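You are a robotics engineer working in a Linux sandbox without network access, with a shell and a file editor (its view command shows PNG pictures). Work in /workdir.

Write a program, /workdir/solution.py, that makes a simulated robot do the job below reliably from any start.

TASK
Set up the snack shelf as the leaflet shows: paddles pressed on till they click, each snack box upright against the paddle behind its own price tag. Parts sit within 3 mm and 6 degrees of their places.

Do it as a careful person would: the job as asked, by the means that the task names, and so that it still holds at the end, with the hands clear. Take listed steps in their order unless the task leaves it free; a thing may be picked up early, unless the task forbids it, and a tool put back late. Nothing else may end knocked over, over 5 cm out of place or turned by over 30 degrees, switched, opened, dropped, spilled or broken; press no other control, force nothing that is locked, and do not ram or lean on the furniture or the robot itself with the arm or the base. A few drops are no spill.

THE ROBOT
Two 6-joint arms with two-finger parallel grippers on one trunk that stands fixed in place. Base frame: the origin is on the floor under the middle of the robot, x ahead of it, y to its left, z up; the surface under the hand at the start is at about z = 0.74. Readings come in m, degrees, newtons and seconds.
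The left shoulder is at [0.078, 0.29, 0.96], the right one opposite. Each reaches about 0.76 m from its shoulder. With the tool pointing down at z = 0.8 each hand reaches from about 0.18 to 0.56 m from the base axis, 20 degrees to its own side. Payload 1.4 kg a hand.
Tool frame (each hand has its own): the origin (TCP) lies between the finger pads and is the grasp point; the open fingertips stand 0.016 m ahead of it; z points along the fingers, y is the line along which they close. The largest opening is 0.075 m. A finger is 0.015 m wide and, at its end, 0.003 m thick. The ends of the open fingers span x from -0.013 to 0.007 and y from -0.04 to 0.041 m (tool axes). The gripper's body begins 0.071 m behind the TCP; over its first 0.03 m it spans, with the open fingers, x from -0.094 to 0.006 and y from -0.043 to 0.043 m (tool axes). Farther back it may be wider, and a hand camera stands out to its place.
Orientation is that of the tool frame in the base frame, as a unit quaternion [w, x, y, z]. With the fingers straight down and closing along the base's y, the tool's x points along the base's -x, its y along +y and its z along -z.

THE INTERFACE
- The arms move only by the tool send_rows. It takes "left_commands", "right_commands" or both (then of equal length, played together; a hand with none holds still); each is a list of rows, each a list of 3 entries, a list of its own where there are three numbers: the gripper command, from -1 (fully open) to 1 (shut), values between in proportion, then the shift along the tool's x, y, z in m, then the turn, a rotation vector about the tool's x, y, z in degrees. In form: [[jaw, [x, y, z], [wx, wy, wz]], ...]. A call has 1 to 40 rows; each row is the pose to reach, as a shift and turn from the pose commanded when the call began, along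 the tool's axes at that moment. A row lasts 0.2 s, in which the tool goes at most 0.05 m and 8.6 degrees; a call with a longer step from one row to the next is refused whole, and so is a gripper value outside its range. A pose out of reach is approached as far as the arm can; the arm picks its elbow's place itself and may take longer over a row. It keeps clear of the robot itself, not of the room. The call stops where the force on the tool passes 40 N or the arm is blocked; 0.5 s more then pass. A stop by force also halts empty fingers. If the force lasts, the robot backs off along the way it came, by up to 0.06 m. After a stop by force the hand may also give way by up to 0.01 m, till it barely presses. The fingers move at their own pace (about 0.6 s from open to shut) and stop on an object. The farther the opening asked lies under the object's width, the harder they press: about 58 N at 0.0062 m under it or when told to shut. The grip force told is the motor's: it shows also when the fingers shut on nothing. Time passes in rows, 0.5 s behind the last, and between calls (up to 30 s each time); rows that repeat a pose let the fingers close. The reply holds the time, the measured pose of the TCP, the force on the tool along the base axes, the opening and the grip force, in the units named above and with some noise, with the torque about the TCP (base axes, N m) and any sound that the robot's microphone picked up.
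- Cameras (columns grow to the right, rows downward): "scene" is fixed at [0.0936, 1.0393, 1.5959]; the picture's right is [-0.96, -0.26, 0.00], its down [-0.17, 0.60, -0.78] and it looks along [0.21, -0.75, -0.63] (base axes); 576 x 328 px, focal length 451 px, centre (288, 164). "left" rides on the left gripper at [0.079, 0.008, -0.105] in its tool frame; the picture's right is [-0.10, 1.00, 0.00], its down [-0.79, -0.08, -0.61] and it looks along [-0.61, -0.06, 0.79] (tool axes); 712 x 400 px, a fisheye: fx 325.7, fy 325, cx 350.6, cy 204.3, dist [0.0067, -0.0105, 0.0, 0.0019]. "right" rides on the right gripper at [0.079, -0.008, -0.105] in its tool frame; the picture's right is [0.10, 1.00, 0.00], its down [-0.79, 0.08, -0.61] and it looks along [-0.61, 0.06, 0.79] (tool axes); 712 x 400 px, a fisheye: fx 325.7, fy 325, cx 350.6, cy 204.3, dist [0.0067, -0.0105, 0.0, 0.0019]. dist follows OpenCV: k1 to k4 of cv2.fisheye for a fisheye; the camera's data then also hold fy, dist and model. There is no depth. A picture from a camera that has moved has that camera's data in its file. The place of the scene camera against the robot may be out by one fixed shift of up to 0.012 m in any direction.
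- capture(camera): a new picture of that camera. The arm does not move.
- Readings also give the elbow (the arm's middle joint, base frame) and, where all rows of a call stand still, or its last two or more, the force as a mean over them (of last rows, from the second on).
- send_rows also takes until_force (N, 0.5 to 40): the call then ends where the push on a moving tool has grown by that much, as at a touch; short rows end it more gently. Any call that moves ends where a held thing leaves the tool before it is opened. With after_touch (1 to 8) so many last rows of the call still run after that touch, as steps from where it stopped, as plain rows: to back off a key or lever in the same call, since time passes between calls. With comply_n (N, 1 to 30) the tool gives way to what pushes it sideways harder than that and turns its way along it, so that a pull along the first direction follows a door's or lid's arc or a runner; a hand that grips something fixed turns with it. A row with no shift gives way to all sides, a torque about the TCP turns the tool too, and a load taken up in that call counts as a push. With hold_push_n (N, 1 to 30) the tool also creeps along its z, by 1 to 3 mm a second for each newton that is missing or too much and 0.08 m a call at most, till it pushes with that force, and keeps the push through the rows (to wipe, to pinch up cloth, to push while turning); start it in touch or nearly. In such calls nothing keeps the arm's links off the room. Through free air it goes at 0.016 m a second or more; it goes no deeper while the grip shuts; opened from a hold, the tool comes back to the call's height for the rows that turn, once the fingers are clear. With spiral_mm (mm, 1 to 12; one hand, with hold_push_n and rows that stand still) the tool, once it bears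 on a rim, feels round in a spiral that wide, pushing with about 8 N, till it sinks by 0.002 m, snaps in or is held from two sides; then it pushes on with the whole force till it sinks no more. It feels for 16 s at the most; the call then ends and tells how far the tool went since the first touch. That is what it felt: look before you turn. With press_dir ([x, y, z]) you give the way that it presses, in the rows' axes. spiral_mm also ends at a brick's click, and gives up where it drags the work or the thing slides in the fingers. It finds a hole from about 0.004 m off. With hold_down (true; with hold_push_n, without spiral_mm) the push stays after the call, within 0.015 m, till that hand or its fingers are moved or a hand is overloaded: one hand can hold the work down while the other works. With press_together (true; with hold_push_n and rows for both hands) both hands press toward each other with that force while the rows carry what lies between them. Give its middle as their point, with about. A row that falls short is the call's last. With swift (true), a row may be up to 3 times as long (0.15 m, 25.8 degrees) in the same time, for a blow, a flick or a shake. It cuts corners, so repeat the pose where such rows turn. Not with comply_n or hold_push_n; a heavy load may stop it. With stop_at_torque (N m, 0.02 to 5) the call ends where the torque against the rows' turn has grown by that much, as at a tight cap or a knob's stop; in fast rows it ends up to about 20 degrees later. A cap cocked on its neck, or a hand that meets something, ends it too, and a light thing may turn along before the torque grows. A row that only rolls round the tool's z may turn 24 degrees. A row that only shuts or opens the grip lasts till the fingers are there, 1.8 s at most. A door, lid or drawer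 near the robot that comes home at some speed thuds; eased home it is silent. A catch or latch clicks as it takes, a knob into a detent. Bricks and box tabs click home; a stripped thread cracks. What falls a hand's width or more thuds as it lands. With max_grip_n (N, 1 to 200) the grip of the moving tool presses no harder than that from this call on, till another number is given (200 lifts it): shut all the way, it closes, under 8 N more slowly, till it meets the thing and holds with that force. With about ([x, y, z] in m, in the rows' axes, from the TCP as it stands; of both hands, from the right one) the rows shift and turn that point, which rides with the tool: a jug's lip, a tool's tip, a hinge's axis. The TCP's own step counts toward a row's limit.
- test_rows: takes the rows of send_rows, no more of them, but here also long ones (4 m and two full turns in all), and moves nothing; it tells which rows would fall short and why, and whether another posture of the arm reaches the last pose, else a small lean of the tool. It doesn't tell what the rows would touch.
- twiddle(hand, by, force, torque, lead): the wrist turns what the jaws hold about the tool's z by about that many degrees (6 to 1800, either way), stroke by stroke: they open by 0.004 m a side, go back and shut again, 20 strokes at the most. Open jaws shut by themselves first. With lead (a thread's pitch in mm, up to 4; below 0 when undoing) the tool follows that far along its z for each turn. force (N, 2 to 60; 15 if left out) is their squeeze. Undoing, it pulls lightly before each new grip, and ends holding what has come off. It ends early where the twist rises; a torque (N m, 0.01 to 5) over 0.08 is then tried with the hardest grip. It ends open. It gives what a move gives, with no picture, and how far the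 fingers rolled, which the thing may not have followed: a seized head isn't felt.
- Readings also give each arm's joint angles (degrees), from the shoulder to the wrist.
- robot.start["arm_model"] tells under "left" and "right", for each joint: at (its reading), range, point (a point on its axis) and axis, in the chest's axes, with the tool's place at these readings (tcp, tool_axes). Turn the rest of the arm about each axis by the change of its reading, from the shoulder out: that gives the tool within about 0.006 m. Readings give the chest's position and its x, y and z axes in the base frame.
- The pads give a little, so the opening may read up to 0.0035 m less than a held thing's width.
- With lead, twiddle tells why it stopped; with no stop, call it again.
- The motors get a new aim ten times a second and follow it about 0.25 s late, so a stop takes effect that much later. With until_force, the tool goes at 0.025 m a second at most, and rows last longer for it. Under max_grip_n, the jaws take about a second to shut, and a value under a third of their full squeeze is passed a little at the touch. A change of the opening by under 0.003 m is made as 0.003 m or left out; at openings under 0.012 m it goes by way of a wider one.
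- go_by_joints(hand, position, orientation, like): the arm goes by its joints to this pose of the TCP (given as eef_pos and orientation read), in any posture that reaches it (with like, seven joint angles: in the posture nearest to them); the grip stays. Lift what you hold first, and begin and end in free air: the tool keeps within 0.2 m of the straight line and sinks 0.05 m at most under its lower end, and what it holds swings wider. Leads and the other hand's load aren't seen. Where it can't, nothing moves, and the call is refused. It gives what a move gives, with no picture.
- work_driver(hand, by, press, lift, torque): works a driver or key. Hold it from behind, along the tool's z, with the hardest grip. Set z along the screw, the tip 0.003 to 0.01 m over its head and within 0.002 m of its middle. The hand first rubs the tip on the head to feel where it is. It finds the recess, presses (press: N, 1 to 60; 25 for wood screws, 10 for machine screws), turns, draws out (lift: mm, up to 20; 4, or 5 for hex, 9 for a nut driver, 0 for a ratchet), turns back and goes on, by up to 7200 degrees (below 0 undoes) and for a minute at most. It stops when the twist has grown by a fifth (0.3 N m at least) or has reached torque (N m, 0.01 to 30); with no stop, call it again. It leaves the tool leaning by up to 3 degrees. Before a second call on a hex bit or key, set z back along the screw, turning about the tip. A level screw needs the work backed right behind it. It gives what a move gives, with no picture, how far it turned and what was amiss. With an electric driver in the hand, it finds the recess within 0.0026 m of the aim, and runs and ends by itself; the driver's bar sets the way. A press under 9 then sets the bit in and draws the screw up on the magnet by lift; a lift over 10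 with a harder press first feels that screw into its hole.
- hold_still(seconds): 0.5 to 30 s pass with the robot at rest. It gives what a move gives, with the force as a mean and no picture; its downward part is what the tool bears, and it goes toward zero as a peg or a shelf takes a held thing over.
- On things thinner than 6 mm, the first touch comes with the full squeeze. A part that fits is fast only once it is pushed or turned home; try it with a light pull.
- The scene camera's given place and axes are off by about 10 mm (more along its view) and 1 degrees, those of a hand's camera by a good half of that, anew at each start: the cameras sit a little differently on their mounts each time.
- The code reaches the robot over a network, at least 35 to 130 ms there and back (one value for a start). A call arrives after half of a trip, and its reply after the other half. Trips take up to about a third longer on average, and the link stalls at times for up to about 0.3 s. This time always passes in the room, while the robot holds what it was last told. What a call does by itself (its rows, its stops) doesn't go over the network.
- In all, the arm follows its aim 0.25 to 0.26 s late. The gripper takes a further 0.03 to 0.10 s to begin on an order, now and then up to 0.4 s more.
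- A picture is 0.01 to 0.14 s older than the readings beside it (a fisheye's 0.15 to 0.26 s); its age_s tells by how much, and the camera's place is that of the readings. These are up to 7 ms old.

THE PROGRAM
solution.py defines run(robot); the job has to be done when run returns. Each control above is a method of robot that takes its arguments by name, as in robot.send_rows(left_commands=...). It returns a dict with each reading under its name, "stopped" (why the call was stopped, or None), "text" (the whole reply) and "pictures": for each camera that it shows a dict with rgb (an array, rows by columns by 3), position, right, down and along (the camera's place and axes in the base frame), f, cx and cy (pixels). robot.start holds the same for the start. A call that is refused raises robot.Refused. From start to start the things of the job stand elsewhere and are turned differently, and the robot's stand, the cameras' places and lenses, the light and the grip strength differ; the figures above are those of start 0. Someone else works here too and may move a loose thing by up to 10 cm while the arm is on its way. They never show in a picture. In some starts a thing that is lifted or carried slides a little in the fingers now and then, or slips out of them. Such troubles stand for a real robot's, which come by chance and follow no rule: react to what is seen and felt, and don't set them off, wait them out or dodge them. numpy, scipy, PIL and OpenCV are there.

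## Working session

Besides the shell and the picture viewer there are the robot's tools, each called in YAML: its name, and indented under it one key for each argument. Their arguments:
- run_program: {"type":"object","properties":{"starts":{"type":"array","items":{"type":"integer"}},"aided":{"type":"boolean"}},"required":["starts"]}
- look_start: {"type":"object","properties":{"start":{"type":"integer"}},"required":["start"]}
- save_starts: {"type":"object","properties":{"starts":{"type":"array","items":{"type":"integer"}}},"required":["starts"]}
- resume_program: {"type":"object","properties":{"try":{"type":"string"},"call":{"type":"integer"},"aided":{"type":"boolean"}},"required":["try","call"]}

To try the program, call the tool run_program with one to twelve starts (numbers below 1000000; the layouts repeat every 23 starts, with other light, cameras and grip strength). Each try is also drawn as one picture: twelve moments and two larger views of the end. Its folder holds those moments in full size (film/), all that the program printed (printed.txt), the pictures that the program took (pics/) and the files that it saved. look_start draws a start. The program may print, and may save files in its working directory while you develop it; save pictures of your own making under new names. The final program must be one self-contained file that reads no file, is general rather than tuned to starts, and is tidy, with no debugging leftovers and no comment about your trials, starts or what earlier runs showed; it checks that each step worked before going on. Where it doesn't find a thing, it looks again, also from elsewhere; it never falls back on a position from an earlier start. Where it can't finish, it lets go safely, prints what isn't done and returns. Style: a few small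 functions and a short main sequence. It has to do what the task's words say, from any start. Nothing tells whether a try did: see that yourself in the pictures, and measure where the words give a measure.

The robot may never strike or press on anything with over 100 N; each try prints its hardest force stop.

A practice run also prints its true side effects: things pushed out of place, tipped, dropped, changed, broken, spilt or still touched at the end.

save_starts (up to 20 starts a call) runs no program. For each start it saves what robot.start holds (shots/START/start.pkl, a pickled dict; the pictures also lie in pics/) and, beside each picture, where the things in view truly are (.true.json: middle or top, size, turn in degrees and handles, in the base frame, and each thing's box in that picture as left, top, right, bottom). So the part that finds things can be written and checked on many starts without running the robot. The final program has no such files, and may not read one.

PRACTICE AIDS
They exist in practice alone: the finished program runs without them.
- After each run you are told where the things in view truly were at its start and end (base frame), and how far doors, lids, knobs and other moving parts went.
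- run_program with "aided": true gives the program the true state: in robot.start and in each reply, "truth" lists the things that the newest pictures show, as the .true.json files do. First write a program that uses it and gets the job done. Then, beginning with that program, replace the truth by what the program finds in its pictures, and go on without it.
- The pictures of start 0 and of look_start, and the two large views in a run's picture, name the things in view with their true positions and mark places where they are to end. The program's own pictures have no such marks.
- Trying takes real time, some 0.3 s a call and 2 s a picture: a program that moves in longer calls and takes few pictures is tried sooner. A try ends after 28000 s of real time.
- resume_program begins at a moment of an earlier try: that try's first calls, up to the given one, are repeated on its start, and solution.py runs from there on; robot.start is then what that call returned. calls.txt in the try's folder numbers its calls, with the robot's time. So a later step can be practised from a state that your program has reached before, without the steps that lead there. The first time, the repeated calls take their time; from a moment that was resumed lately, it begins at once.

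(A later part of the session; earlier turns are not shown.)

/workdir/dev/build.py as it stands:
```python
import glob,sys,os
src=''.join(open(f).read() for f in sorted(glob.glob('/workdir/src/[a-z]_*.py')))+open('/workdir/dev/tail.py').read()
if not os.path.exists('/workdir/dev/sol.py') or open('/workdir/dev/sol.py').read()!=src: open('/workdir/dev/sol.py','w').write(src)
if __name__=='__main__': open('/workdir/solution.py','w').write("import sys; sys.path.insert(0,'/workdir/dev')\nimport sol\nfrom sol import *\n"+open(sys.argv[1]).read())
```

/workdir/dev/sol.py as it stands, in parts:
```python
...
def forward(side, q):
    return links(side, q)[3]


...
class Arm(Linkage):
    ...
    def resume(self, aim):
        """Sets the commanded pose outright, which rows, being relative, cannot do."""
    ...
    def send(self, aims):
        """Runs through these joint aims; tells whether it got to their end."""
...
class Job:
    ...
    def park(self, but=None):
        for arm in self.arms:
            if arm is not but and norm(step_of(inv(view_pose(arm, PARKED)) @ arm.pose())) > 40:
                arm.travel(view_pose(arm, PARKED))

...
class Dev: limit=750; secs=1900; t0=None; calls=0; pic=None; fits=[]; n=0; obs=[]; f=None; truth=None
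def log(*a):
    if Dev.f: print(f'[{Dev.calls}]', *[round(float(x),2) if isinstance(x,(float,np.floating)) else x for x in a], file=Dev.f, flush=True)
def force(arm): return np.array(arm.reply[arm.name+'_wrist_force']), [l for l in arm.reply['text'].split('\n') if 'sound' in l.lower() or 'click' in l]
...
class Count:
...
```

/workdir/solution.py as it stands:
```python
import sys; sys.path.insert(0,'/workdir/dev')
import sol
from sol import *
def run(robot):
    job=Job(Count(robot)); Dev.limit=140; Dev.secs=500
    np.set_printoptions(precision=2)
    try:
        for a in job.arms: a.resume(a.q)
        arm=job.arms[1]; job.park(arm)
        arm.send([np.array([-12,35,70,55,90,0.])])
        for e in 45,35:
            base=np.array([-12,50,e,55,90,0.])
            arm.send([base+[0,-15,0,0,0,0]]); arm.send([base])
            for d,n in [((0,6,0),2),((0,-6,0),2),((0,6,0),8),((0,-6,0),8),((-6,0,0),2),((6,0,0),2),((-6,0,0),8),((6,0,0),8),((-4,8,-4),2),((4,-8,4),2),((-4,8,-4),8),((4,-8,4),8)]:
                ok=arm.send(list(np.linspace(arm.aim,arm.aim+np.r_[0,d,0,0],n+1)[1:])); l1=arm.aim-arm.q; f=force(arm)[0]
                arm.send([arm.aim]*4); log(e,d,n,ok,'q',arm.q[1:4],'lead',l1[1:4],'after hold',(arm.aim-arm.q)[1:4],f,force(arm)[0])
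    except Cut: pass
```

```bash
cd /workdir/dev; cat > x9.py <<'EOF'
def run(robot):
    job=Job(Count(robot)); Dev.limit=140; Dev.secs=500
    np.set_printoptions(precision=2)
    try:
        for a in job.arms: a.resume(a.q)
        arm=job.arms[1]; job.park(arm)
        def go(q,n=1):
            q=np.array(q,float); ok=arm.send(list(np.linspace(arm.aim,q,n+1)[1:])+[q]); log(q,ok,'lead',arm.aim-arm.q,force(arm)[0],arm.reply['right_torque'],forward(-1,arm.q)[:3,3].round())
        go([-12,35,70,55,90,0]); go([20,45,50,55,90,0]); go([35.9,50,34.9,62.8,102.4,33.9]); go([8.2,60,40,40.6,79.1,-20.9]); go([8.2,64.9,41.3,40.6,79.1,-20.9]); arm.robot.capture(camera='scene')
        go([-5,55,55,30,79.1,-20.9]); go([-5,60,36,16,70.5,-15.8]); go([-5,66,36,16,70.5,-15.8]);  go([-5,70,36,16,70.5,-15.8]); go([-5,73.3,35.9,16.1,70.5,-15.8]); arm.robot.capture(camera='scene')
        go([-5,76.8,37,10.6,71.5,-15.8],4); go([-5,72,42,10,70.5,-15.8],2); go([-5,76,34,14,70.5,-15.8],2);  go([-5,78,30,14,70.5,-15.8],4); arm.robot.capture(camera='scene'); go([-5,50,60,30,70.5,-15.8])
    except Cut: pass
EOF
python3 build.py x9.py
```

```text
(no output)
```

run_program:
  starts: [0]
  aided: true

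```text
start 0: the program ran to its end; ended at 29 s after 21 calls; force stops 0; side effects: none; picture: runs/026_start0/film.png
truly, at the start (base frame, m): spare snack shelf middle [0.463, 0.004, 0.775], turned -90.0 degrees; lane divider middle [0.496, -0.168, 0.775], turned -85.0 degrees; lane divider middle [0.5, -0.212, 0.775], turned -85.0 degrees; pusher track middle [0.387, 0.244, 0.755], turned 104.0 degrees; yellow price tag middle [0.313, -0.238, 0.761], turned -106.0 degrees; yellow oat bites box middle [0.336, 0.411, 0.787], turned -74.0 degrees; pusher track middle [0.246, 0.07, 0.755], turned 154.0 degrees; red price tag middle [0.244, -0.218, 0.761], turned -106.0 degrees; red raisins box middle [0.465, 0.372, 0.787], turned -108.0 degrees; pusher track middle [0.606, 0.259, 0.755], turned 48.0 degrees; green price tag middle [0.279, -0.228, 0.761], turned -106.0 degrees; green apple chips box middle [0.404, -0.392, 0.787], turned -63.0 degrees; pusher paddle middle [0.675, -0.221, 0.753], turned 33.0 degrees; pusher paddle middle [0.589, -0.316, 0.777], turned -72.0 degrees; pusher paddle middle [0.409, -0.291, 0.777], turned -98.0 degrees; tag block middle [0.279, -0.228, 0.747], turned -106.0 degrees
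truly, at the end (base frame, m): spare snack shelf middle [0.463, 0.004, 0.775], turned -90.0 degrees; lane divider middle [0.496, -0.168, 0.775], turned -85.0 degrees; lane divider middle [0.5, -0.212, 0.775], turned -85.0 degrees; pusher track middle [0.387, 0.244, 0.755], turned 104.0 degrees; yellow price tag middle [0.313, -0.238, 0.761], turned -106.0 degrees; yellow oat bites box middle [0.336, 0.411, 0.787], turned -74.0 degrees; pusher track middle [0.246, 0.07, 0.755], turned 154.0 degrees; red price tag middle [0.244, -0.218, 0.761], turned -106.0 degrees; red raisins box middle [0.465, 0.372, 0.787], turned -108.0 degrees; pusher track middle [0.606, 0.259, 0.755], turned 48.0 degrees; green price tag middle [0.279, -0.228, 0.761], turned -106.0 degrees; green apple chips box middle [0.404, -0.392, 0.787], turned -63.0 degrees; pusher paddle middle [0.675, -0.221, 0.753], turned 33.0 degrees; pusher paddle middle [0.589, -0.316, 0.777], turned -72.0 degrees; pusher paddle middle [0.409, -0.291, 0.777], turned -98.0 degrees; divider rack middle [0.498, -0.19, 0.75], turned 5.0 degrees
```

```bash
cd /workdir; ./lg 026 0 999 "CHECKP|moved|fit " | cut -c1-200; ls runs/026*/pics | tr '\n' ' '
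```

```text
[4] [-12. 35. 70. 55. 90. 0.] True lead [ 0.26 1.51 -2.08 -0.28 -0.3 0.9 ] [-10.4 1.7 -2.9] [-0.01, 0.1, 0.11] [ 504. -398. 191.]
[5] [20. 45. 50. 55. 90. 0.] True lead [-0.25 0.98 0.07 0.18 -0.23 -0.38] [-13.8 -5. -4.6] [0.0, -0.07, -0.04] [ 566. -114. 225.]
[6] [ 35.9 50. 34.9 62.8 102.4 33.9] True lead [ 0.12 2.96 -3.81 2.3 0.99 1.07] [-12.1 -10.4 -6.2] [0.07, -0.08, 0.1] [517. 18. 256.]
[7] [ 8.2 60. 40. 40.6 79.1 -20.9] True lead [ 0.23 1.44 0.03 -1.08 -0.99 -1.3 ] [-8.3 -0.7 -0.2] [-0.03, 0.09, -0.11] [ 670. -200. 169.]
[8] [ 8.2 64.9 41.3 40.6 79.1 -20.9] True lead [ 0.27 1.36 0.08 0.09 -0.6 -0.59] [ 1.4 -0.1 1.4] [-0.05, 0.03, -0.06] [ 664. -201. 112.]
[10] [ -5. 55. 55. 30. 79.1 -20.9] True lead [-0.08 -1.67 0.53 -0.77 -0.33 -0.19] [14.9 -1.5 0. ] [0.0, 0.07, -0.05] [ 666. -337. 118.]
[11] [ -5. 60. 36. 16. 70.5 -15.8] True lead [-0.02 2.31 -2.95 0.06 -1. 0.73] [-15.1 2.2 -2.5] [-0.08, 0.13, -0.06] [ 756. -320. 263.]
[12] [ -5. 66. 36. 16. 70.5 -15.8] True lead [-0.01 0.59 -1.02 0.09 -0.61 0.69] [-14.5 1.9 -2.3] [-0.11, -0.06, -0.04] [ 760. -319. 187.]
[13] [ -5. 70. 36. 16. 70.5 -15.8] True lead [-0.01 1.57 -0.01 0.4 -0.6 0.69] [-11.1 1.2 1.2] [-0.03, -0.11, -0.03] [ 761. -319. 160.]
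[14] [ -5. 73.3 35.9 16.1 70.5 -15.8] True lead [-0.01 2.1 -0.79 0.11 -0.6 0.69] [1.1 0.6 3.5] [-0.1, 0.05, -0.04] [ 754. -318. 121.]
[16] [ -5. 76.8 37. 10.6 71.5 -15.8] True lead [ 0.02 1.29 0.99 -1.61 0.3 0.68] [-6.1 0.1 2.5] [-0.02, 0.04, 0.03] [ 759. -319. 86.]
[17] [ -5. 72. 42. 10. 70.5 -15.8] True lead [-0.06 -1.83 0.2 -0.68 -0.62 0.62] [12.9 -0.7 -2.4] [-0.09, 0.06, 0.0] [ 746. -317. 68.]
[18] [ -5. 76. 34. 14. 70.5 -15.8] True lead [-0.04 2.45 -3.02 2.1 -0.61 0.61] [-19.2 1.9 1.2] [-0.12, -0.12, -0.01] [ 761. -319. 103.]
[19] [ -5. 78. 30. 14. 70.5 -15.8] True lead [-0.07 2.1 -1.91 0.9 -0.62 0.52] [-18.2 1.6 1.4] [-0.12, -0.1, -0.03] [ 769. -319. 109.]
[21] [ -5. 50. 60. 30. 70.5 -15.8] True lead [ 0.06 -1.62 0.47 0.48 -0.59 0.61] [12.1 -1.1 -0.6] [-0.11, -0.07, 0.02] [ 655. -310. 143.]
000_left.json 000_left.png 000_right.json 000_right.png 000_scene.json 000_scene.png 011_scene.json 011_scene.png 018_scene.json 018_scene.png 024_scene.json 024_scene.png 
```

```bash
cd /workdir; ls; ls dev; wc -l src/*
```

```text
dev
lg
pics
runs
shots
solution.py
src
start0
tab.py
v
006_start0.cams
006_start0.cams2
006_start16.cams
006_start16.cams2
__pycache__
ba0.py
build.py
c1.py
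c2.py
c3.py
c4.py
cam.py
col.pkl
col2.pkl
dims.py
e1.py
ed.py
f1.py
f2.py
f3.py
f4.py
f5.py
f6.py
f7.py
f8.py
f9.py
fing.py
fit.py
g1.py
k1.py
k2.py
k3.py
k4.py
k5.py
k6.py
k7.py
k8.py
kerr.py
kin.pkl
kin.py
mdl.py
mot.py
off.py
ov.py
p1.py
rec.py
sh.pkl
shp.py
sol.py
sv.py
t1.py
t10.py
t11.py
t12.py
t2.py
t3.py
t4.py
t5.py
t6.py
t7.py
t8.py
t9.py
tail.py
u1.py
u2.py
u3.py
v1.py
vw.py
x1.py
x2.py
x3.py
x4.py
x5.py
x6.py
x7.py
x8.py
x9.py
      0 src/__pycache__
    131 src/a_geo.py
    174 src/b_shape.py
    183 src/c_see.py
    206 src/d_world.py
    100 src/e_find.py
    217 src/f_arm.py
    112 src/g_plan.py
    280 src/h_job.py
   1403 totalwc: src/__pycache__: Is a directory
```

```bash
cd /workdir/src; cat a_geo.py b_shape.py c_see.py
```

```text
"""Sets up the snack shelf: tracks, paddles, dividers, price tags and boxes, in the leaflet's order.

Lengths are in mm and angles in degrees. The world frame is the base frame raised to the table top.
A thing's own frame has its origin under its middle, x along its width and y toward its back.
"""
import contextlib
import copy
import itertools

import cv2
import numpy as np
from scipy.spatial.transform import Rotation

inv, norm = np.linalg.inv, np.linalg.norm
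TABLE = 740
SIDE = {'left': 1, 'right': -1}


# ---------------------------------------------------------------- poses

def move(x=0, y=0, z=0):
    x, y, z = np.broadcast_arrays(x, y, z)
    M = np.tile(np.eye(4), x.shape + (1, 1))
    M[..., :3, 3] = np.stack([x, y, z], -1)
    return M


def turn(axis, angle):
    a = np.radians(angle)
    i, j = (axis + 1) % 3, (axis + 2) % 3
    M = np.tile(np.eye(4), np.shape(a) + (1, 1))
    M[..., i, i] = M[..., j, j] = np.cos(a)
    M[..., j, i], M[..., i, j] = np.sin(a), -np.sin(a)
    return M


def pose_of(step):
    """The pose that a step (shift, rotation vector) stands for."""
    step = np.asarray(step, float)
    M = move(*np.moveaxis(step[..., :3], -1, 0))
    M[..., :3, :3] = Rotation.from_rotvec(np.radians(step[..., 3:])).as_matrix()
    return M


def step_of(M):
    return np.concatenate([M[..., :3, 3], np.degrees(Rotation.from_matrix(M[..., :3, :3]).as_rotvec())], -1)


def carry(M, points):
    return points @ np.swapaxes(M[..., :3, :3], -1, -2) + M[..., None, :3, 3]


def flat(x, y, yaw):
    return move(x, y) @ turn(2, yaw)


def yaw_of(M):
    return np.degrees(np.arctan2(M[..., 1, 0], M[..., 0, 0]))


def unit(v):
    return v / (norm(v, axis=-1, keepdims=True) + 1e-12)


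def ramp(value, low, high):
    return np.clip((value - low) / (high - low), 0, 1)


def grid(*axes):
    return np.array(list(itertools.product(*axes)), float)


# ---------------------------------------------------------------- kinematics

LOW, HIGH = np.array([-143, -83, 7, -83, 7, -113]), np.array([168, 113, 170, 83, 173, 113])
DOWN = turn(1, 180)


def links(side, q):
    """The frames of shoulder, elbow, wrist and tool at joint angles q."""
    q = np.moveaxis(q, -1, 0)
    shoulder = move(60, 300 * side, 220) @ turn(2, -side * q[0]) @ move(20) @ turn(1, q[1])
    elbow = shoulder @ move(z=264) @ turn(1, q[2] - 90)
    wrist = elbow @ move(245, 0, 60) @ turn(1, q[3] - 90)
    tool = wrist @ move(z=-74) @ turn(0, side * (q[4] - 90)) @ turn(2, side * q[5]) @ move(-44, 0, -166.3) @ DOWN
    return shoulder, elbow, wrist, tool


def forward(side, q):
    return links(side, q)[3]


def backward(side, M):
    """Joint angles for the tool pose M; out of reach the arm comes out stretched."""
    x, z = M[..., :3, 0], M[..., :3, 2]
    centre = M[..., :3, 3] - 166.3 * z - 44 * x - [60, 300 * side, 220]
    out = unit(centre * [1, 1, 0])
    across = np.cross([0, 0, 1], out)
    dip = np.arctan2((z * out).sum(-1), z[..., 2]) % (2 * np.pi)
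    axis = out * np.cos(dip)[..., None] - np.sin(dip)[..., None] * [0, 0, 1]
    swing = np.arcsin(np.clip((z * across).sum(-1), -1, 1))
    roll = np.arctan2((x * np.cross(z, axis)).sum(-1), (x * axis).sum(-1))
    r, h = (centre * out).sum(-1) - 20 - 74 * np.sin(dip), centre[..., 2] - 74 * np.cos(dip)
    upper, fore = 264, np.hypot(245, 60)
    bend = np.arccos(np.clip((r * r + h * h - upper ** 2 - fore ** 2) / (2 * upper * fore), -1, 1))
    shoulder = np.arctan2(r, h) - np.arctan2(fore * np.sin(bend), upper + fore * np.cos(bend))
    elbow = bend + np.arctan2(60, 245)
    heading = np.arctan2(out[..., 1], out[..., 0])
    return np.degrees(np.stack([-side * heading, shoulder, elbow, dip - shoulder - elbow,
                                np.pi / 2 + side * swing, -side * roll], -1))


def room(q):
    """Degrees left to the nearest joint limit or to the stretched arm."""
    return np.minimum(np.minimum(q - LOW, HIGH - q).min(-1), q[..., 2] - 28)


def tool_at(point, yaw=0, pitch=0):
    """The tool at point, leaning by pitch from straight down toward the heading yaw."""
    return move(*point) @ turn(2, yaw) @ turn(1, -pitch) @ DOWN


def hand_balls(side, opening):
    """Balls (centre, radius) that stand for the fingers, the gripper, the wrist and the camera, in the tool frame."""
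    edges = np.array([[(7, 0, 16, 0), (7, 0, -57, 0)], [(7, 3, 16, 0), (7, 23, -57, 0)], [(-3, 0, 16, 0), (-47, 0, -33, 0)],
                      [(-3, 3, 16, 0), (-47, 12, -33, 0)], [(2, 0, 16, 0), (-30, 0, -57, 0)], [(-47, 5, -33, 0), (-88, 8, -57, 0)]])
    along = np.array([0, .08, .16, .25, .35, .47, .62, .8, 1])[:, None, None]
    finger = (edges[:, 0] + along * (edges[:, 1] - edges[:, 0])).reshape(-1, 4) + [0, opening / 2, 0, 0]
    body = grid((-82, -63, -44, -25, -6), (-31, -10, 10, 31), [-70], [13])
    others = [(-44, 0, -105, 36), (-44, 0, -166, 55), (85, 8 * side, -114, 18), (55, 4 * side, -110, 10), (25, 0, -105, 12)]
    return np.vstack([finger, finger * [1, -1, 1, 1], body, others])


# ---------------------------------------------------------------- what the things look like

NONE, BARE, DARK, LIGHT, BLACK, GREY, WHITE, WOOD, ORANGE, YELLOW, RED, GREEN = range(12)


def rect(a0, a1, b0, b1):
    return [(a0, b0), (a1, b0), (a1, b1), (a0, b1)]


def arc(a, b, radius, angles):
    return [(a + radius * np.cos(t), b + radius * np.sin(t)) for t in np.radians(angles)]


def prism(outline, low, high, colour, axis=2, crease=0., rounding=.5):
    """Edges as (start, end, one face's normal, the other's, (colour, weight as a crease, rounding))."""
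    corners = np.array(outline, float)
    sides = np.roll(corners, -1, 0) - corners
    normals = np.insert(unit(sides[:, ::-1] * [1, -1]), axis, 0, 1)
    up, look, edges = np.eye(3)[axis], (colour, crease, rounding), []
    for i, (a, b) in enumerate(zip(np.insert(corners, axis, 0, 1), np.insert(corners + sides, axis, 0, 1))):
        edges += [(a + up * low, b + up * low, normals[i], -up, look),
                  (a + up * high, b + up * high, normals[i], up, look),
                  (a + up * low, a + up * high, normals[i], normals[i - 1], look)]
    return edges


def block(box, colour, **more):
    return prism(rect(*box[:4]), *box[4:], colour, **more)


def mark(outline, level, colour, axis=2, side=1):
    """The outline of a hole or a print on a face."""
    return [(a, b, out, np.eye(3)[axis] * side, (colour, -1, 0))
            for a, b, out, _, _ in prism(outline, level, level, colour, axis)[::3]]


class Shape:
    """Solid boxes, and points along the edges that a camera can see."""

    def __init__(self, boxes, edges, spacing=2.5, like=None):
        self.boxes = np.array(boxes, float).reshape(-1, 3, 2)
        self.corners = np.array([grid(*box) for box in self.boxes])
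        edges = np.array(edges, float)
        counts = np.maximum(1, norm(edges[:, 1] - edges[:, 0], axis=1) // spacing).astype(int)
        self.counts = counts = like.counts if like else counts
        start, end, first, second, look = np.repeat(edges, counts, 0).transpose(1, 0, 2)
        points = start + (end - start) * np.concatenate([(np.arange(n) + .5) / n for n in counts])[:, None]
        a, b, c = [depth_in(points + .2 * way, self.boxes).max(1) > 0
                   for way in (first - second, second - first, first + second)]
        self.real = real = like.real if like else (look[:, 1] < 0) | ~((a | b) & ~c | a & b)
        self.points, self.along = points[real], unit(end - start)[real]
        self.first, self.second = first[real], second[real]
        self.colour, self.crease, self.rounding = look[real, 0].astype(int), look[real, 1], look[real, 2]

    def outline(self, eye, pick=slice(None)):
        """Edge points as seen from eye: where they are, the way out of the thing, weight and colour."""
        points, first, second, crease = self.points[pick], self.first[pick], self.second[pick], self.crease[pick]
        sight = unit(eye[..., None, :] - points)
        one, two, painted = (sight * first).sum(-1), (sight * second).sum(-1), crease < 0
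        corner = np.where(painted[:, None], first, first + second)
        out = unit(np.cross(self.along[pick], sight))
        out *= np.sign((out * corner).sum(-1, keepdims=True))
        rim = (one * two < 0) & ~painted
        weight = np.where(painted, two > .25, np.where(rim, 1, (one > 0) * crease))
        points = points + self.rounding[pick, None] * np.where(rim[..., None], out - corner, -.3 * corner)
        return points, out, weight, self.colour[pick] * (rim | painted)


def depth_in(points, boxes):
    """How deep each point lies in each box; negative outside."""
    return np.minimum(points[..., None, :] - boxes[..., 0], boxes[..., 1] - points[..., None, :]).min(-1)


LANES, GUIDES = (-90, 0, 90), (-45, 45)
DIM = dict(
    shelf=dict(W=136.85,Y0=-94,Y1=93.8,H=70,sw=25.64,s0=-89.53,s1=-84.53,zr=30,yr=-79.8,zs=39.9,zf=12.5,ws=133.8,wy=89.6,go=5.22,gy=82.7,gz=49,fy=-72.4,fz=33.4,lw=12.1,l0=11.9,l1=26.9,pr=4.2,pz=15,yf=-57,yb=35,zb=2.4),
    track=dict(w=21,y0=-80,y1=80,h=13.5,tw=10.3,t0=59.5,t1=69,H=30,r=.6,hr=4.9,hf=-62.2,hb=30.4,l0=10.75,l1=13.27,ly0=-78,ly1=50.6,rt=1),
    paddle=dict(w=27,y0=-13,y1=-8.7,H=75,sw=16.5,y2=13,sh=24,r=1,z0=0,ow=10.5,o0=-2.5,o1=6.5),
    divider=dict(t=1.5,l=84,H=62,R=14,r=.5),
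    leaflet=dict(w=212,d=162,H=281,z=2,y=0),
    tag=dict(w=25,d=2,H=34,r=.5), box=dict(w=33,d=18,H=95,r=.7), block=dict(w=34,d=48,H=14,r=1), rack=dict(w=35,d=60,H=20,r=1,h=4,i=42))
def G(d): return type('G',(),d)


def shelf_shape(d, **k):
    g=G(d); W=g.W
    boxes = [(-W,W,g.Y0,g.Y1,g.zb,g.zf),(-W,W,g.Y0,g.yr,g.zb,g.zr),(-W,W,g.wy,g.Y1,g.zb,g.H),(-W,-g.ws,g.yr,g.wy,g.zb,g.zs),(g.ws,W,g.yr,g.wy,g.zb,g.zs)]
    edges = [edge for box in boxes for edge in block(box, NONE)]
    for x in GUIDES:
        for box in (x-g.go,x+g.go,g.gy,g.wy,g.zf,g.gz),(x-g.go,x+g.go,g.yr,g.fy,g.zf,g.fz):
            boxes.append(box)
            edges += [edge for edge in block(box, DARK, rounding=0) if edge[0][0] == edge[1][0]]
    for x in LANES:
        edges += mark(rect(x-g.sw,x+g.sw,g.s0,g.s1), g.zr, DARK)
        edges += mark(rect(x-g.lw,x+g.lw,g.l0,g.l1), g.Y0, LIGHT, 1, -1)
        for y in g.yf, g.yb:
            edges += prism(arc(x, y, g.pr, range(0, 360, 45)), g.zf, g.pz, NONE, rounding=0)
    return Shape(boxes, edges, **k)


def track_shape(d, **k):
    g=G(d); body, tongue = (-g.w,g.w,g.y0,g.y1,0,g.h),(-g.tw,g.tw,g.t0,g.t1,g.h-1,g.H)
    edges = block(body, DARK, rounding=g.r) + block(tongue, ORANGE, rounding=g.rt)
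    for y in g.hf, g.hb:
        edges += mark(arc(0, y, g.hr, range(0, 360, 36)), g.h, DARK)
    edges += mark(rect(g.l0,g.l1,g.ly0,g.ly1), g.h, LIGHT) + mark(rect(-g.l1,-g.l0,g.ly0,g.ly1), g.h, LIGHT)
    return Shape([body, tongue], edges, **k)


def paddle_shape(d, **k):
    g=G(d); plate, socket = (-g.w,g.w,g.y0,g.y1,g.z0,g.H),(-g.sw,g.sw,g.y1-1,g.y2,0,g.sh)
    edges = block(plate, WHITE, rounding=g.r) + block(socket, WHITE, crease=.5, rounding=g.r)
    return Shape([plate, socket], edges, **k)


def divider_shape(d, **k):
    g=G(d); outline = [(-g.l,0),(g.l,0)] + arc(g.l-g.R,g.H-g.R,g.R,(0,30,60,90)) + arc(g.R-g.l,g.H-g.R,g.R,(90,120,150,180))
    return Shape([(-g.t,g.t,-g.l,g.l,0,g.H-8),(-g.t,g.t,-g.l+8,g.l-8,0,g.H)], prism(outline,-g.t,g.t,WHITE,0,rounding=g.r), **k)


def leaflet_shape(d, **k):
    g=G(d); lean = move(0, g.y, g.z) @ turn(0, np.degrees(np.arctan2(g.H, g.d)))
    edges = [(*carry(lean, np.array([a, b])), lean[:3, :3] @ out, lean[:3, :3] @ face, look)
             for a, b, out, face, look in mark(rect(-g.w, g.w, 0, np.hypot(g.d, g.H)), 0, WHITE)]
    return Shape([(-g.w, g.w, g.d * t, g.d + 10, 0, g.H * t) for t in np.linspace(.04, 1, 9)], edges, 6, **k)


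def rack_shape(d, **k):
    g=G(d); boxes = [(-g.w,g.w,-g.d,g.d,0,g.h),(-g.w,g.w,-g.d,-g.i,0,g.H),(-g.w,g.w,g.i,g.d,0,g.H)]
    return Shape(boxes, [edge for box in boxes for edge in block(box, WOOD, rounding=g.r)], **k)


def plain_shape(d, colour, crease, **k):
    g=G(d); box = (-g.w,g.w,-g.d,g.d,0,g.H)
    return Shape([box], block(box, colour, crease=crease, rounding=g.r), **k)


def grips(axis, width, points, spare, cost=0):
    """Ways to close on this width along an axis of a thing, from all sides: (tool pose, width, opening, cost)."""
    across = [turn(2, 90), np.eye(4), turn(0, 90)][axis]
    return [(move(*point) @ across @ turn(2, flip) @ turn(1, tilt) @ move(-2, 0, -8), width, min(75, width + spare), cost)
            for point in points for flip in (0, 180) for tilt in np.arange(0, 360, 7.5)]


class Kind:
    """A kind of thing: its shape, the ways it rests with the colour at some heights, and the ways to grip it."""

    def __init__(self, name, shape, rests, ways=(), force=0, turns=(0,)):
        self.name, self.shape, self.rests, self.force, self.turns = name, shape, rests, force, turn(2, turns)
        if ways:
            self.grips, self.widths, self.openings, self.costs = map(np.array, zip(*ways))


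UPRIGHT, FACE_DOWN = np.eye(4), move(0, 37.5, 13) @ turn(0, 90)
COLOURS = {'yellow': YELLOW, 'red': RED, 'green': GREEN}
SHELF = Kind('shelf', shelf_shape(DIM['shelf']), [(UPRIGHT, {8: GREY})])
LEAFLET = Kind('leaflet', leaflet_shape(DIM['leaflet']), [(UPRIGHT, {8: WHITE})])
RACK = Kind('rack', rack_shape(DIM['rack']), [(UPRIGHT, {3: WOOD, 18: WOOD})], turns=(0, 180))
BLOCK = Kind('tag block', plain_shape(DIM['block'], WOOD, 0), [(UPRIGHT, {12: WOOD})], turns=(0, 180))
HOLDERS = RACK, BLOCK
TRACK = Kind('track', track_shape(DIM['track']), [(UPRIGHT, {10: BLACK, 24: ORANGE})],
             [way for y in (-60, -35, -12, 12, 35, 60) for way in grips(0, 42, [(0, y, 11)], 18, (y / 50) ** 2)]
             + grips(1, 9, [(0, 64, 25)], 14, 4), 200)
PADDLE = Kind('paddle', paddle_shape(DIM['paddle']), [(UPRIGHT, {12: WHITE, 40: WHITE, 66: WHITE}), (FACE_DOWN, {3: WHITE, 20: WHITE})],
              grips(0, 54, [(0, -11, 40), (0, -11, 58)], 18) + grips(0, 54, [(0, -11, 66)], 9, 1.5) + grips(1, 4, [(0, -11, 58)], 20)
              + grips(0, 33, [(0, 3, 12)], 16, .5) + grips(2, 24, [(0, 4, 12)], 20, 1), 200)
DIVIDER = Kind('divider', divider_shape(DIM['divider']), [(move(z=4), {38: WHITE, 58: WHITE})],
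               [way for y in (-60, -30, 0, 30, 60) for way in grips(0, 3, [(0, y, 46)], 20, (y / 45) ** 2)], 200, (0, 180))
TAGS = [Kind(name + ' tag', plain_shape(DIM['tag'], colour, 0), [(move(z=4), {22: colour, 33: colour})],
             grips(0, 50, [(0, 0, 29)], 18) + grips(1, 4, [(0, 0, 29)], 16, 3), 20, (0, 180)) for name, colour in COLOURS.items()]
BOXES = [Kind(name + ' box', plain_shape(DIM['box'], colour, .5), [(UPRIGHT, {60: colour, 90: colour})],
              grips(0, 66, [(0, 0, 74)], 9) + grips(1, 36, [(0, 0, 87)], 16, 1), 10, (0, 180)) for name, colour in COLOURS.items()]


# ---------------------------------------------------------------- pictures

class Picture:
    """A hand camera's picture, with the arm's readings at that moment."""

    def __init__(self, arm, shot):
        self.arm, self.q, self.aim, self.gap = arm, arm.q, arm.aim, arm.gap
        self.focal, self.centre = np.array([shot['f'], shot['fy']]), np.array([shot['cx'], shot['cy']])
        self.dist, self.rgb = shot['dist'], shot['rgb']
        self.forget()

    def forget(self):
        rows, columns = np.indices(self.rgb.shape[:2])
        self.frame = np.hypot(columns - self.centre[0], rows - self.centre[1]) < 337
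        self.frame[:4] = self.frame[-4:] = False
        self.maps, self.free = {}, self.frame & self.beside_hand()

    def camera(self, change=None):
        return self.arm.pose(change, self) @ self.arm.mount(change)

    def project(self, points):
        radius = np.hypot(points[..., 0], points[..., 1]) + 1e-9
        angle = np.arctan2(radius, points[..., 2])
        bent = angle * np.polyval([*self.dist[::-1], 1], angle * angle)
        return points[..., :2] * (bent / radius)[..., None] * self.focal + self.centre

    def beside_hand(self):
        half, view = self.gap / 2, inv(self.arm.mount())
        parts = [[(7, 0, 16), (7, 3, 16), (-3, 0, 16), (7, 0, -20), (7, 10.5, -20), (-35, 0, -20)],
                 [(7, 0, -20), (7, 10.5, -20), (-35, 0, -20), (7, 0, -57), (7, 25, -57), (-80, 0, -57)],
                 grid((-90, 8), (-half, 25), (-55, -72))]
        return self.outside([carry(view, (np.array(part) + [0, half, 0]) * [1, side, 1]) for part in parts for side in (-1, 1)])

    def outside(self, hulls):
        """The pixels beside the convex bodies with these corners, given in the camera's frame."""
        mask = np.ones(self.rgb.shape[:2], np.uint8)
        for corners in hulls:
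            dense = np.linspace(corners[:, None], corners[None], 5).reshape(-1, 3)
            if (dense[:, 2] > 0).any():
                cv2.fillConvexPoly(mask, cv2.convexHull(self.project(dense[dense[:, 2] > 0]).astype(np.int32)), 0)
        return cv2.erode(mask, np.ones((7, 7))) > 0

    def cached(self, key, make):
        if key not in self.maps:
            self.maps[key] = make()
        return self.maps[key]

    def smooth(self):
        return self.cached('smooth', lambda: cv2.GaussianBlur(self.rgb.astype(np.float32), (0, 0), .6))

    def edges(self, blur):
        """Edge strength and direction (as a doubled angle), spread over blur pixels."""
        def sharp():
            image = np.log(cv2.GaussianBlur(self.rgb.astype(np.float32), (0, 0), 1) + 25)
            x, y = cv2.Sobel(image, -1, 1, 0, scale=1 / 8), cv2.Sobel(image, -1, 0, 1, scale=1 / 8)
            xx, yy, xy = (x * x).mean(2), (y * y).mean(2), (x * y).mean(2)
            size = np.maximum(np.sqrt(xx + yy) - .004, 0)
            return np.dstack([xx - yy, 2 * xy]) * (size / (size + .015) / (xx + yy + 1e-9) * self.free)[..., None]
        return self.cached(('edges', blur), lambda: (cv2.GaussianBlur(self.cached('sharp', sharp), (0, 0), blur)
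                                                     * max(1, blur / 1.5)).astype(np.float16))

    def colours(self):
        """For each pixel and each colour of the job, how well it fits, from 0 to 255."""
        def make():
            red, green, blue = np.moveaxis(np.log(cv2.GaussianBlur(self.smooth(), (0, 0), .7) + 12) - self.arm.table_colour, -1, 0)
            light, warm, leafy = (red + green + blue) / 3, red - blue, green - (red + blue) / 2
            hue, vivid = np.degrees(np.arctan2(leafy, warm)), np.hypot(warm, 3 * leafy)
            bare, pale = ramp(warm + .03 * light, .08, .02) * ramp(vivid, .3, .15), light + 2.2 * (warm - .12)
            glare = ramp(self.smooth()[..., 2], 246, 253)
            bare, plain = bare * (1 - glare), (1 - bare) * (1 - glare) * ramp(vivid, .48, .34)
            fits = [0 * light, bare, ramp(light, .3, -2.2), ramp(light, -2.2, .3), plain * ramp(light, -.4, -1.1),
                    plain * ramp(light, -1.4, -.8) * ramp(pale, .3, -.05), plain * ramp(pale, -.7, 0),
                    ramp(vivid, .28, .45) * ramp(vivid, .9, .7) * ramp(abs(hue - 4), 10, 4),
                    ramp(vivid, .6, 1.5) * ramp(abs(hue - 4), 14, 7), ramp(vivid, .4, 1.1) * ramp(abs(hue - 16), 10, 5),
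                    ramp(vivid, .2, .9) * ramp(abs(hue + 18), 18, 8), ramp(vivid, .3, .9) * ramp(abs(hue - 55), 42, 28)]
            return (np.dstack(fits) * 255).astype(np.uint8)
        return self.cached('colours', make)

    def at(self, pixels):
        height, width = self.free.shape
        pixels = np.rint(pixels).astype(int)
        return pixels[..., 1].clip(0, height - 1), pixels[..., 0].clip(0, width - 1)

    def lines(self, M, points, along, out):
        """Pixels of edge points, the outward normals there, and the pixels per mm of edge."""
        pixels, ahead, aside = [self.project(carry(M, p)) for p in (points, points + .1 * along, points + .1 * out)]
        normal = unit(ahead - pixels)[..., ::-1] * [-1, 1]
        return pixels, normal * np.sign(((aside - pixels) * normal).sum(-1, keepdims=True)), norm(ahead - pixels, axis=-1) * 10

    def response(self, pixels, normal, colour, blur):
        """How much the picture looks like the edges drawn at these pixels."""
        field, x, y = self.edges(blur)[self.at(pixels)], normal[..., 0], normal[..., 1]
        inner, outer = [self.colours()[(*self.at(pixels + side * (blur + .5) * normal), colour)] / 255 for side in (-1, 1)]
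        return field[..., 0] * (x * x - y * y) + field[..., 1] * 2 * x * y + np.clip(inner - outer, -.4, .6)

    def nearest_edges(self, pixels, normal, colour, spread):
        """Offset to the nearest fitting edge along each normal, and its strength."""
        offsets = np.arange(-int(5 * spread + 5), int(5 * spread + 5) + 1) / 2
        probes = pixels[:, None] + normal[:, None] * offsets[:, None]
        rows = [(probes + normal[:, None, ::-1] * [k, -k]).astype(np.float32) for k in (-1.5, 0, 1.5)]
        profile = sum(cv2.remap(self.smooth(), row, None, cv2.INTER_CUBIC) for row in rows) / 3
        slope = np.sqrt(((profile[:, 2:] - profile[:, :-2]) ** 2).mean(-1))
        tint = self.colours()[(*self.at(probes), colour[:, None])] / 255
        a, b, c, offsets = slope[:, :-2], slope[:, 1:-1], slope[:, 2:], offsets[2:-2]
        strength = np.maximum(b - 1.5, 0) * (b >= a) * (b > c) * (tint[:, :-4] - tint[:, 4:] > -.02)
        strength /= strength + 4
        best = np.arange(len(b)), (strength * np.exp(-.5 * (offsets / spread) ** 2)).argmax(1)
        a, b, c = a[best], b[best], c[best]
        return offsets[best[1]] + .25 * (a - c) / np.minimum(a - 2 * b + c, -1e-6) * (strength[best] > 0), strength[best]


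def hidden(points, eye, solids):
    """Which points lie behind one of the solids (pairs of pose and boxes), seen from eye."""
    views = inv(np.array([pose for pose, boxes in solids for _ in boxes]))
    boxes = np.concatenate([boxes for _, boxes in solids])[:, None]
    start = carry(views, points)
    rate = 1 / (carry(views, eye[None]) - start + 1e-9)
    a, b = (boxes[..., 0] + .3 - start) * rate, (boxes[..., 1] - .3 - start) * rate
    enter, leave = np.minimum(a, b).max(-1), np.maximum(a, b).min(-1)
    return ((enter < leave) & (leave > 0) & (enter < 1)).any(0)


class Fit:
    """Fits a shape's pose in the camera's frame to the edges of a picture, from a guess and its covariance."""

    def __init__(self, picture, shape, guess, doubt, others=(), seed=0):
        self.picture, self.shape, self.guess, self.doubt, self.others = picture, shape, guess, doubt, list(others)
        self.pose, self.support, self.amount, self.spread, self.surprise = guess, 0, 0, 0, 0
        if self.choose_points():
            self.spread = np.sqrt(np.median(((self.slopes() @ doubt) * self.slopes()).sum(1)))
            if self.spread > 1:
                self.pose = guess @ pose_of(self.scatter(np.random.default_rng(seed)))
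            if self.choose_points():
                self.polish()

    def choose_points(self):
        picture, shape, eye = self.picture, self.shape, inv(self.pose)[:3, 3]
        points, out, weight, colour = shape.outline(eye)
        pixels, _, scale = picture.lines(self.pose, points, shape.along, out)
        before_hand = (carry(picture.arm.mount() @ self.pose, points)[:, 0] > 10) & picture.frame[picture.at(pixels)]
        seen = np.flatnonzero((weight > 0) & (picture.free[picture.at(pixels)] | before_hand))
        if len(seen):
            seen = seen[~hidden(carry(self.pose, shape.points[seen]), np.zeros(3), [(self.pose, shape.boxes)] + self.others)]
        self.seen, self.edge, self.colour = seen, (points[seen], shape.along[seen], out[seen]), colour[seen]
        self.weight = (weight * np.minimum(1, scale / 1.6))[seen]
        return self.weight.sum() > 8

    def slopes(self):
        """How far each edge point moves along its normal, for each component of a step."""
        pixels, normal, _ = self.picture.lines(self.pose, *self.edge)
        moved = self.picture.project(carry(self.pose @ pose_of(np.eye(6) * .01), self.edge[0]))
        return ((moved - pixels) * normal).sum(-1).T * 100

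    def scatter(self, rng):
        """The best step among ever closer random trials."""
        mean, scatter = np.zeros(6), self.doubt * 2
        few = rng.permutation(len(self.seen))[:150]
        _, normal, _ = self.picture.lines(self.pose, *[part[few] for part in self.edge])
        for blur in np.repeat([b for b in (8, 4, 2, 1) if b < 1.1 * self.spread], 3):
            steps = rng.multivariate_normal(mean, scatter, 250)
            pixels = self.picture.project(carry(self.guess @ pose_of(steps), self.edge[0][few]))
            merit = self.picture.response(pixels, normal, self.colour[few], blur) @ self.weight[few]
            merit -= .3 * (steps @ inv(self.doubt) * steps).sum(1)
            best = steps[np.argsort(-merit)[:25]]
            mean, scatter = best.mean(0), np.cov(best.T) * 1.3 + scatter * .12
        return mean

    def polish(self):
        for spread in 2, 1.5, 1, 1:
            pixels, normal, _ = self.picture.lines(self.pose, *self.edge)
            offset, strength = self.picture.nearest_edges(pixels, normal, self.colour, spread)
            slopes, so_far, step = self.slopes(), step_of(inv(self.guess) @ self.pose), np.zeros(6)
            for _ in range(4):
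                weight = self.weight * strength / (1 + ((offset - slopes @ step) / (.7 * spread)) ** 2) ** 2
                self.sureness, pull = slopes.T @ (slopes * weight[:, None]), slopes.T @ (weight * offset)
                step = np.linalg.solve(self.sureness + inv(self.doubt), pull - inv(self.doubt) @ so_far)
            self.pose, self.pull = self.pose @ pose_of(step), pull - self.sureness @ step
        self.matched = (strength > .1) & (abs(offset - slopes @ step) < 1)
        self.amount = self.weight.sum()
        self.support = self.weight @ self.matched / self.amount
        self.surprise = np.sqrt((so_far + step) @ inv(self.doubt) @ (so_far + step))
```

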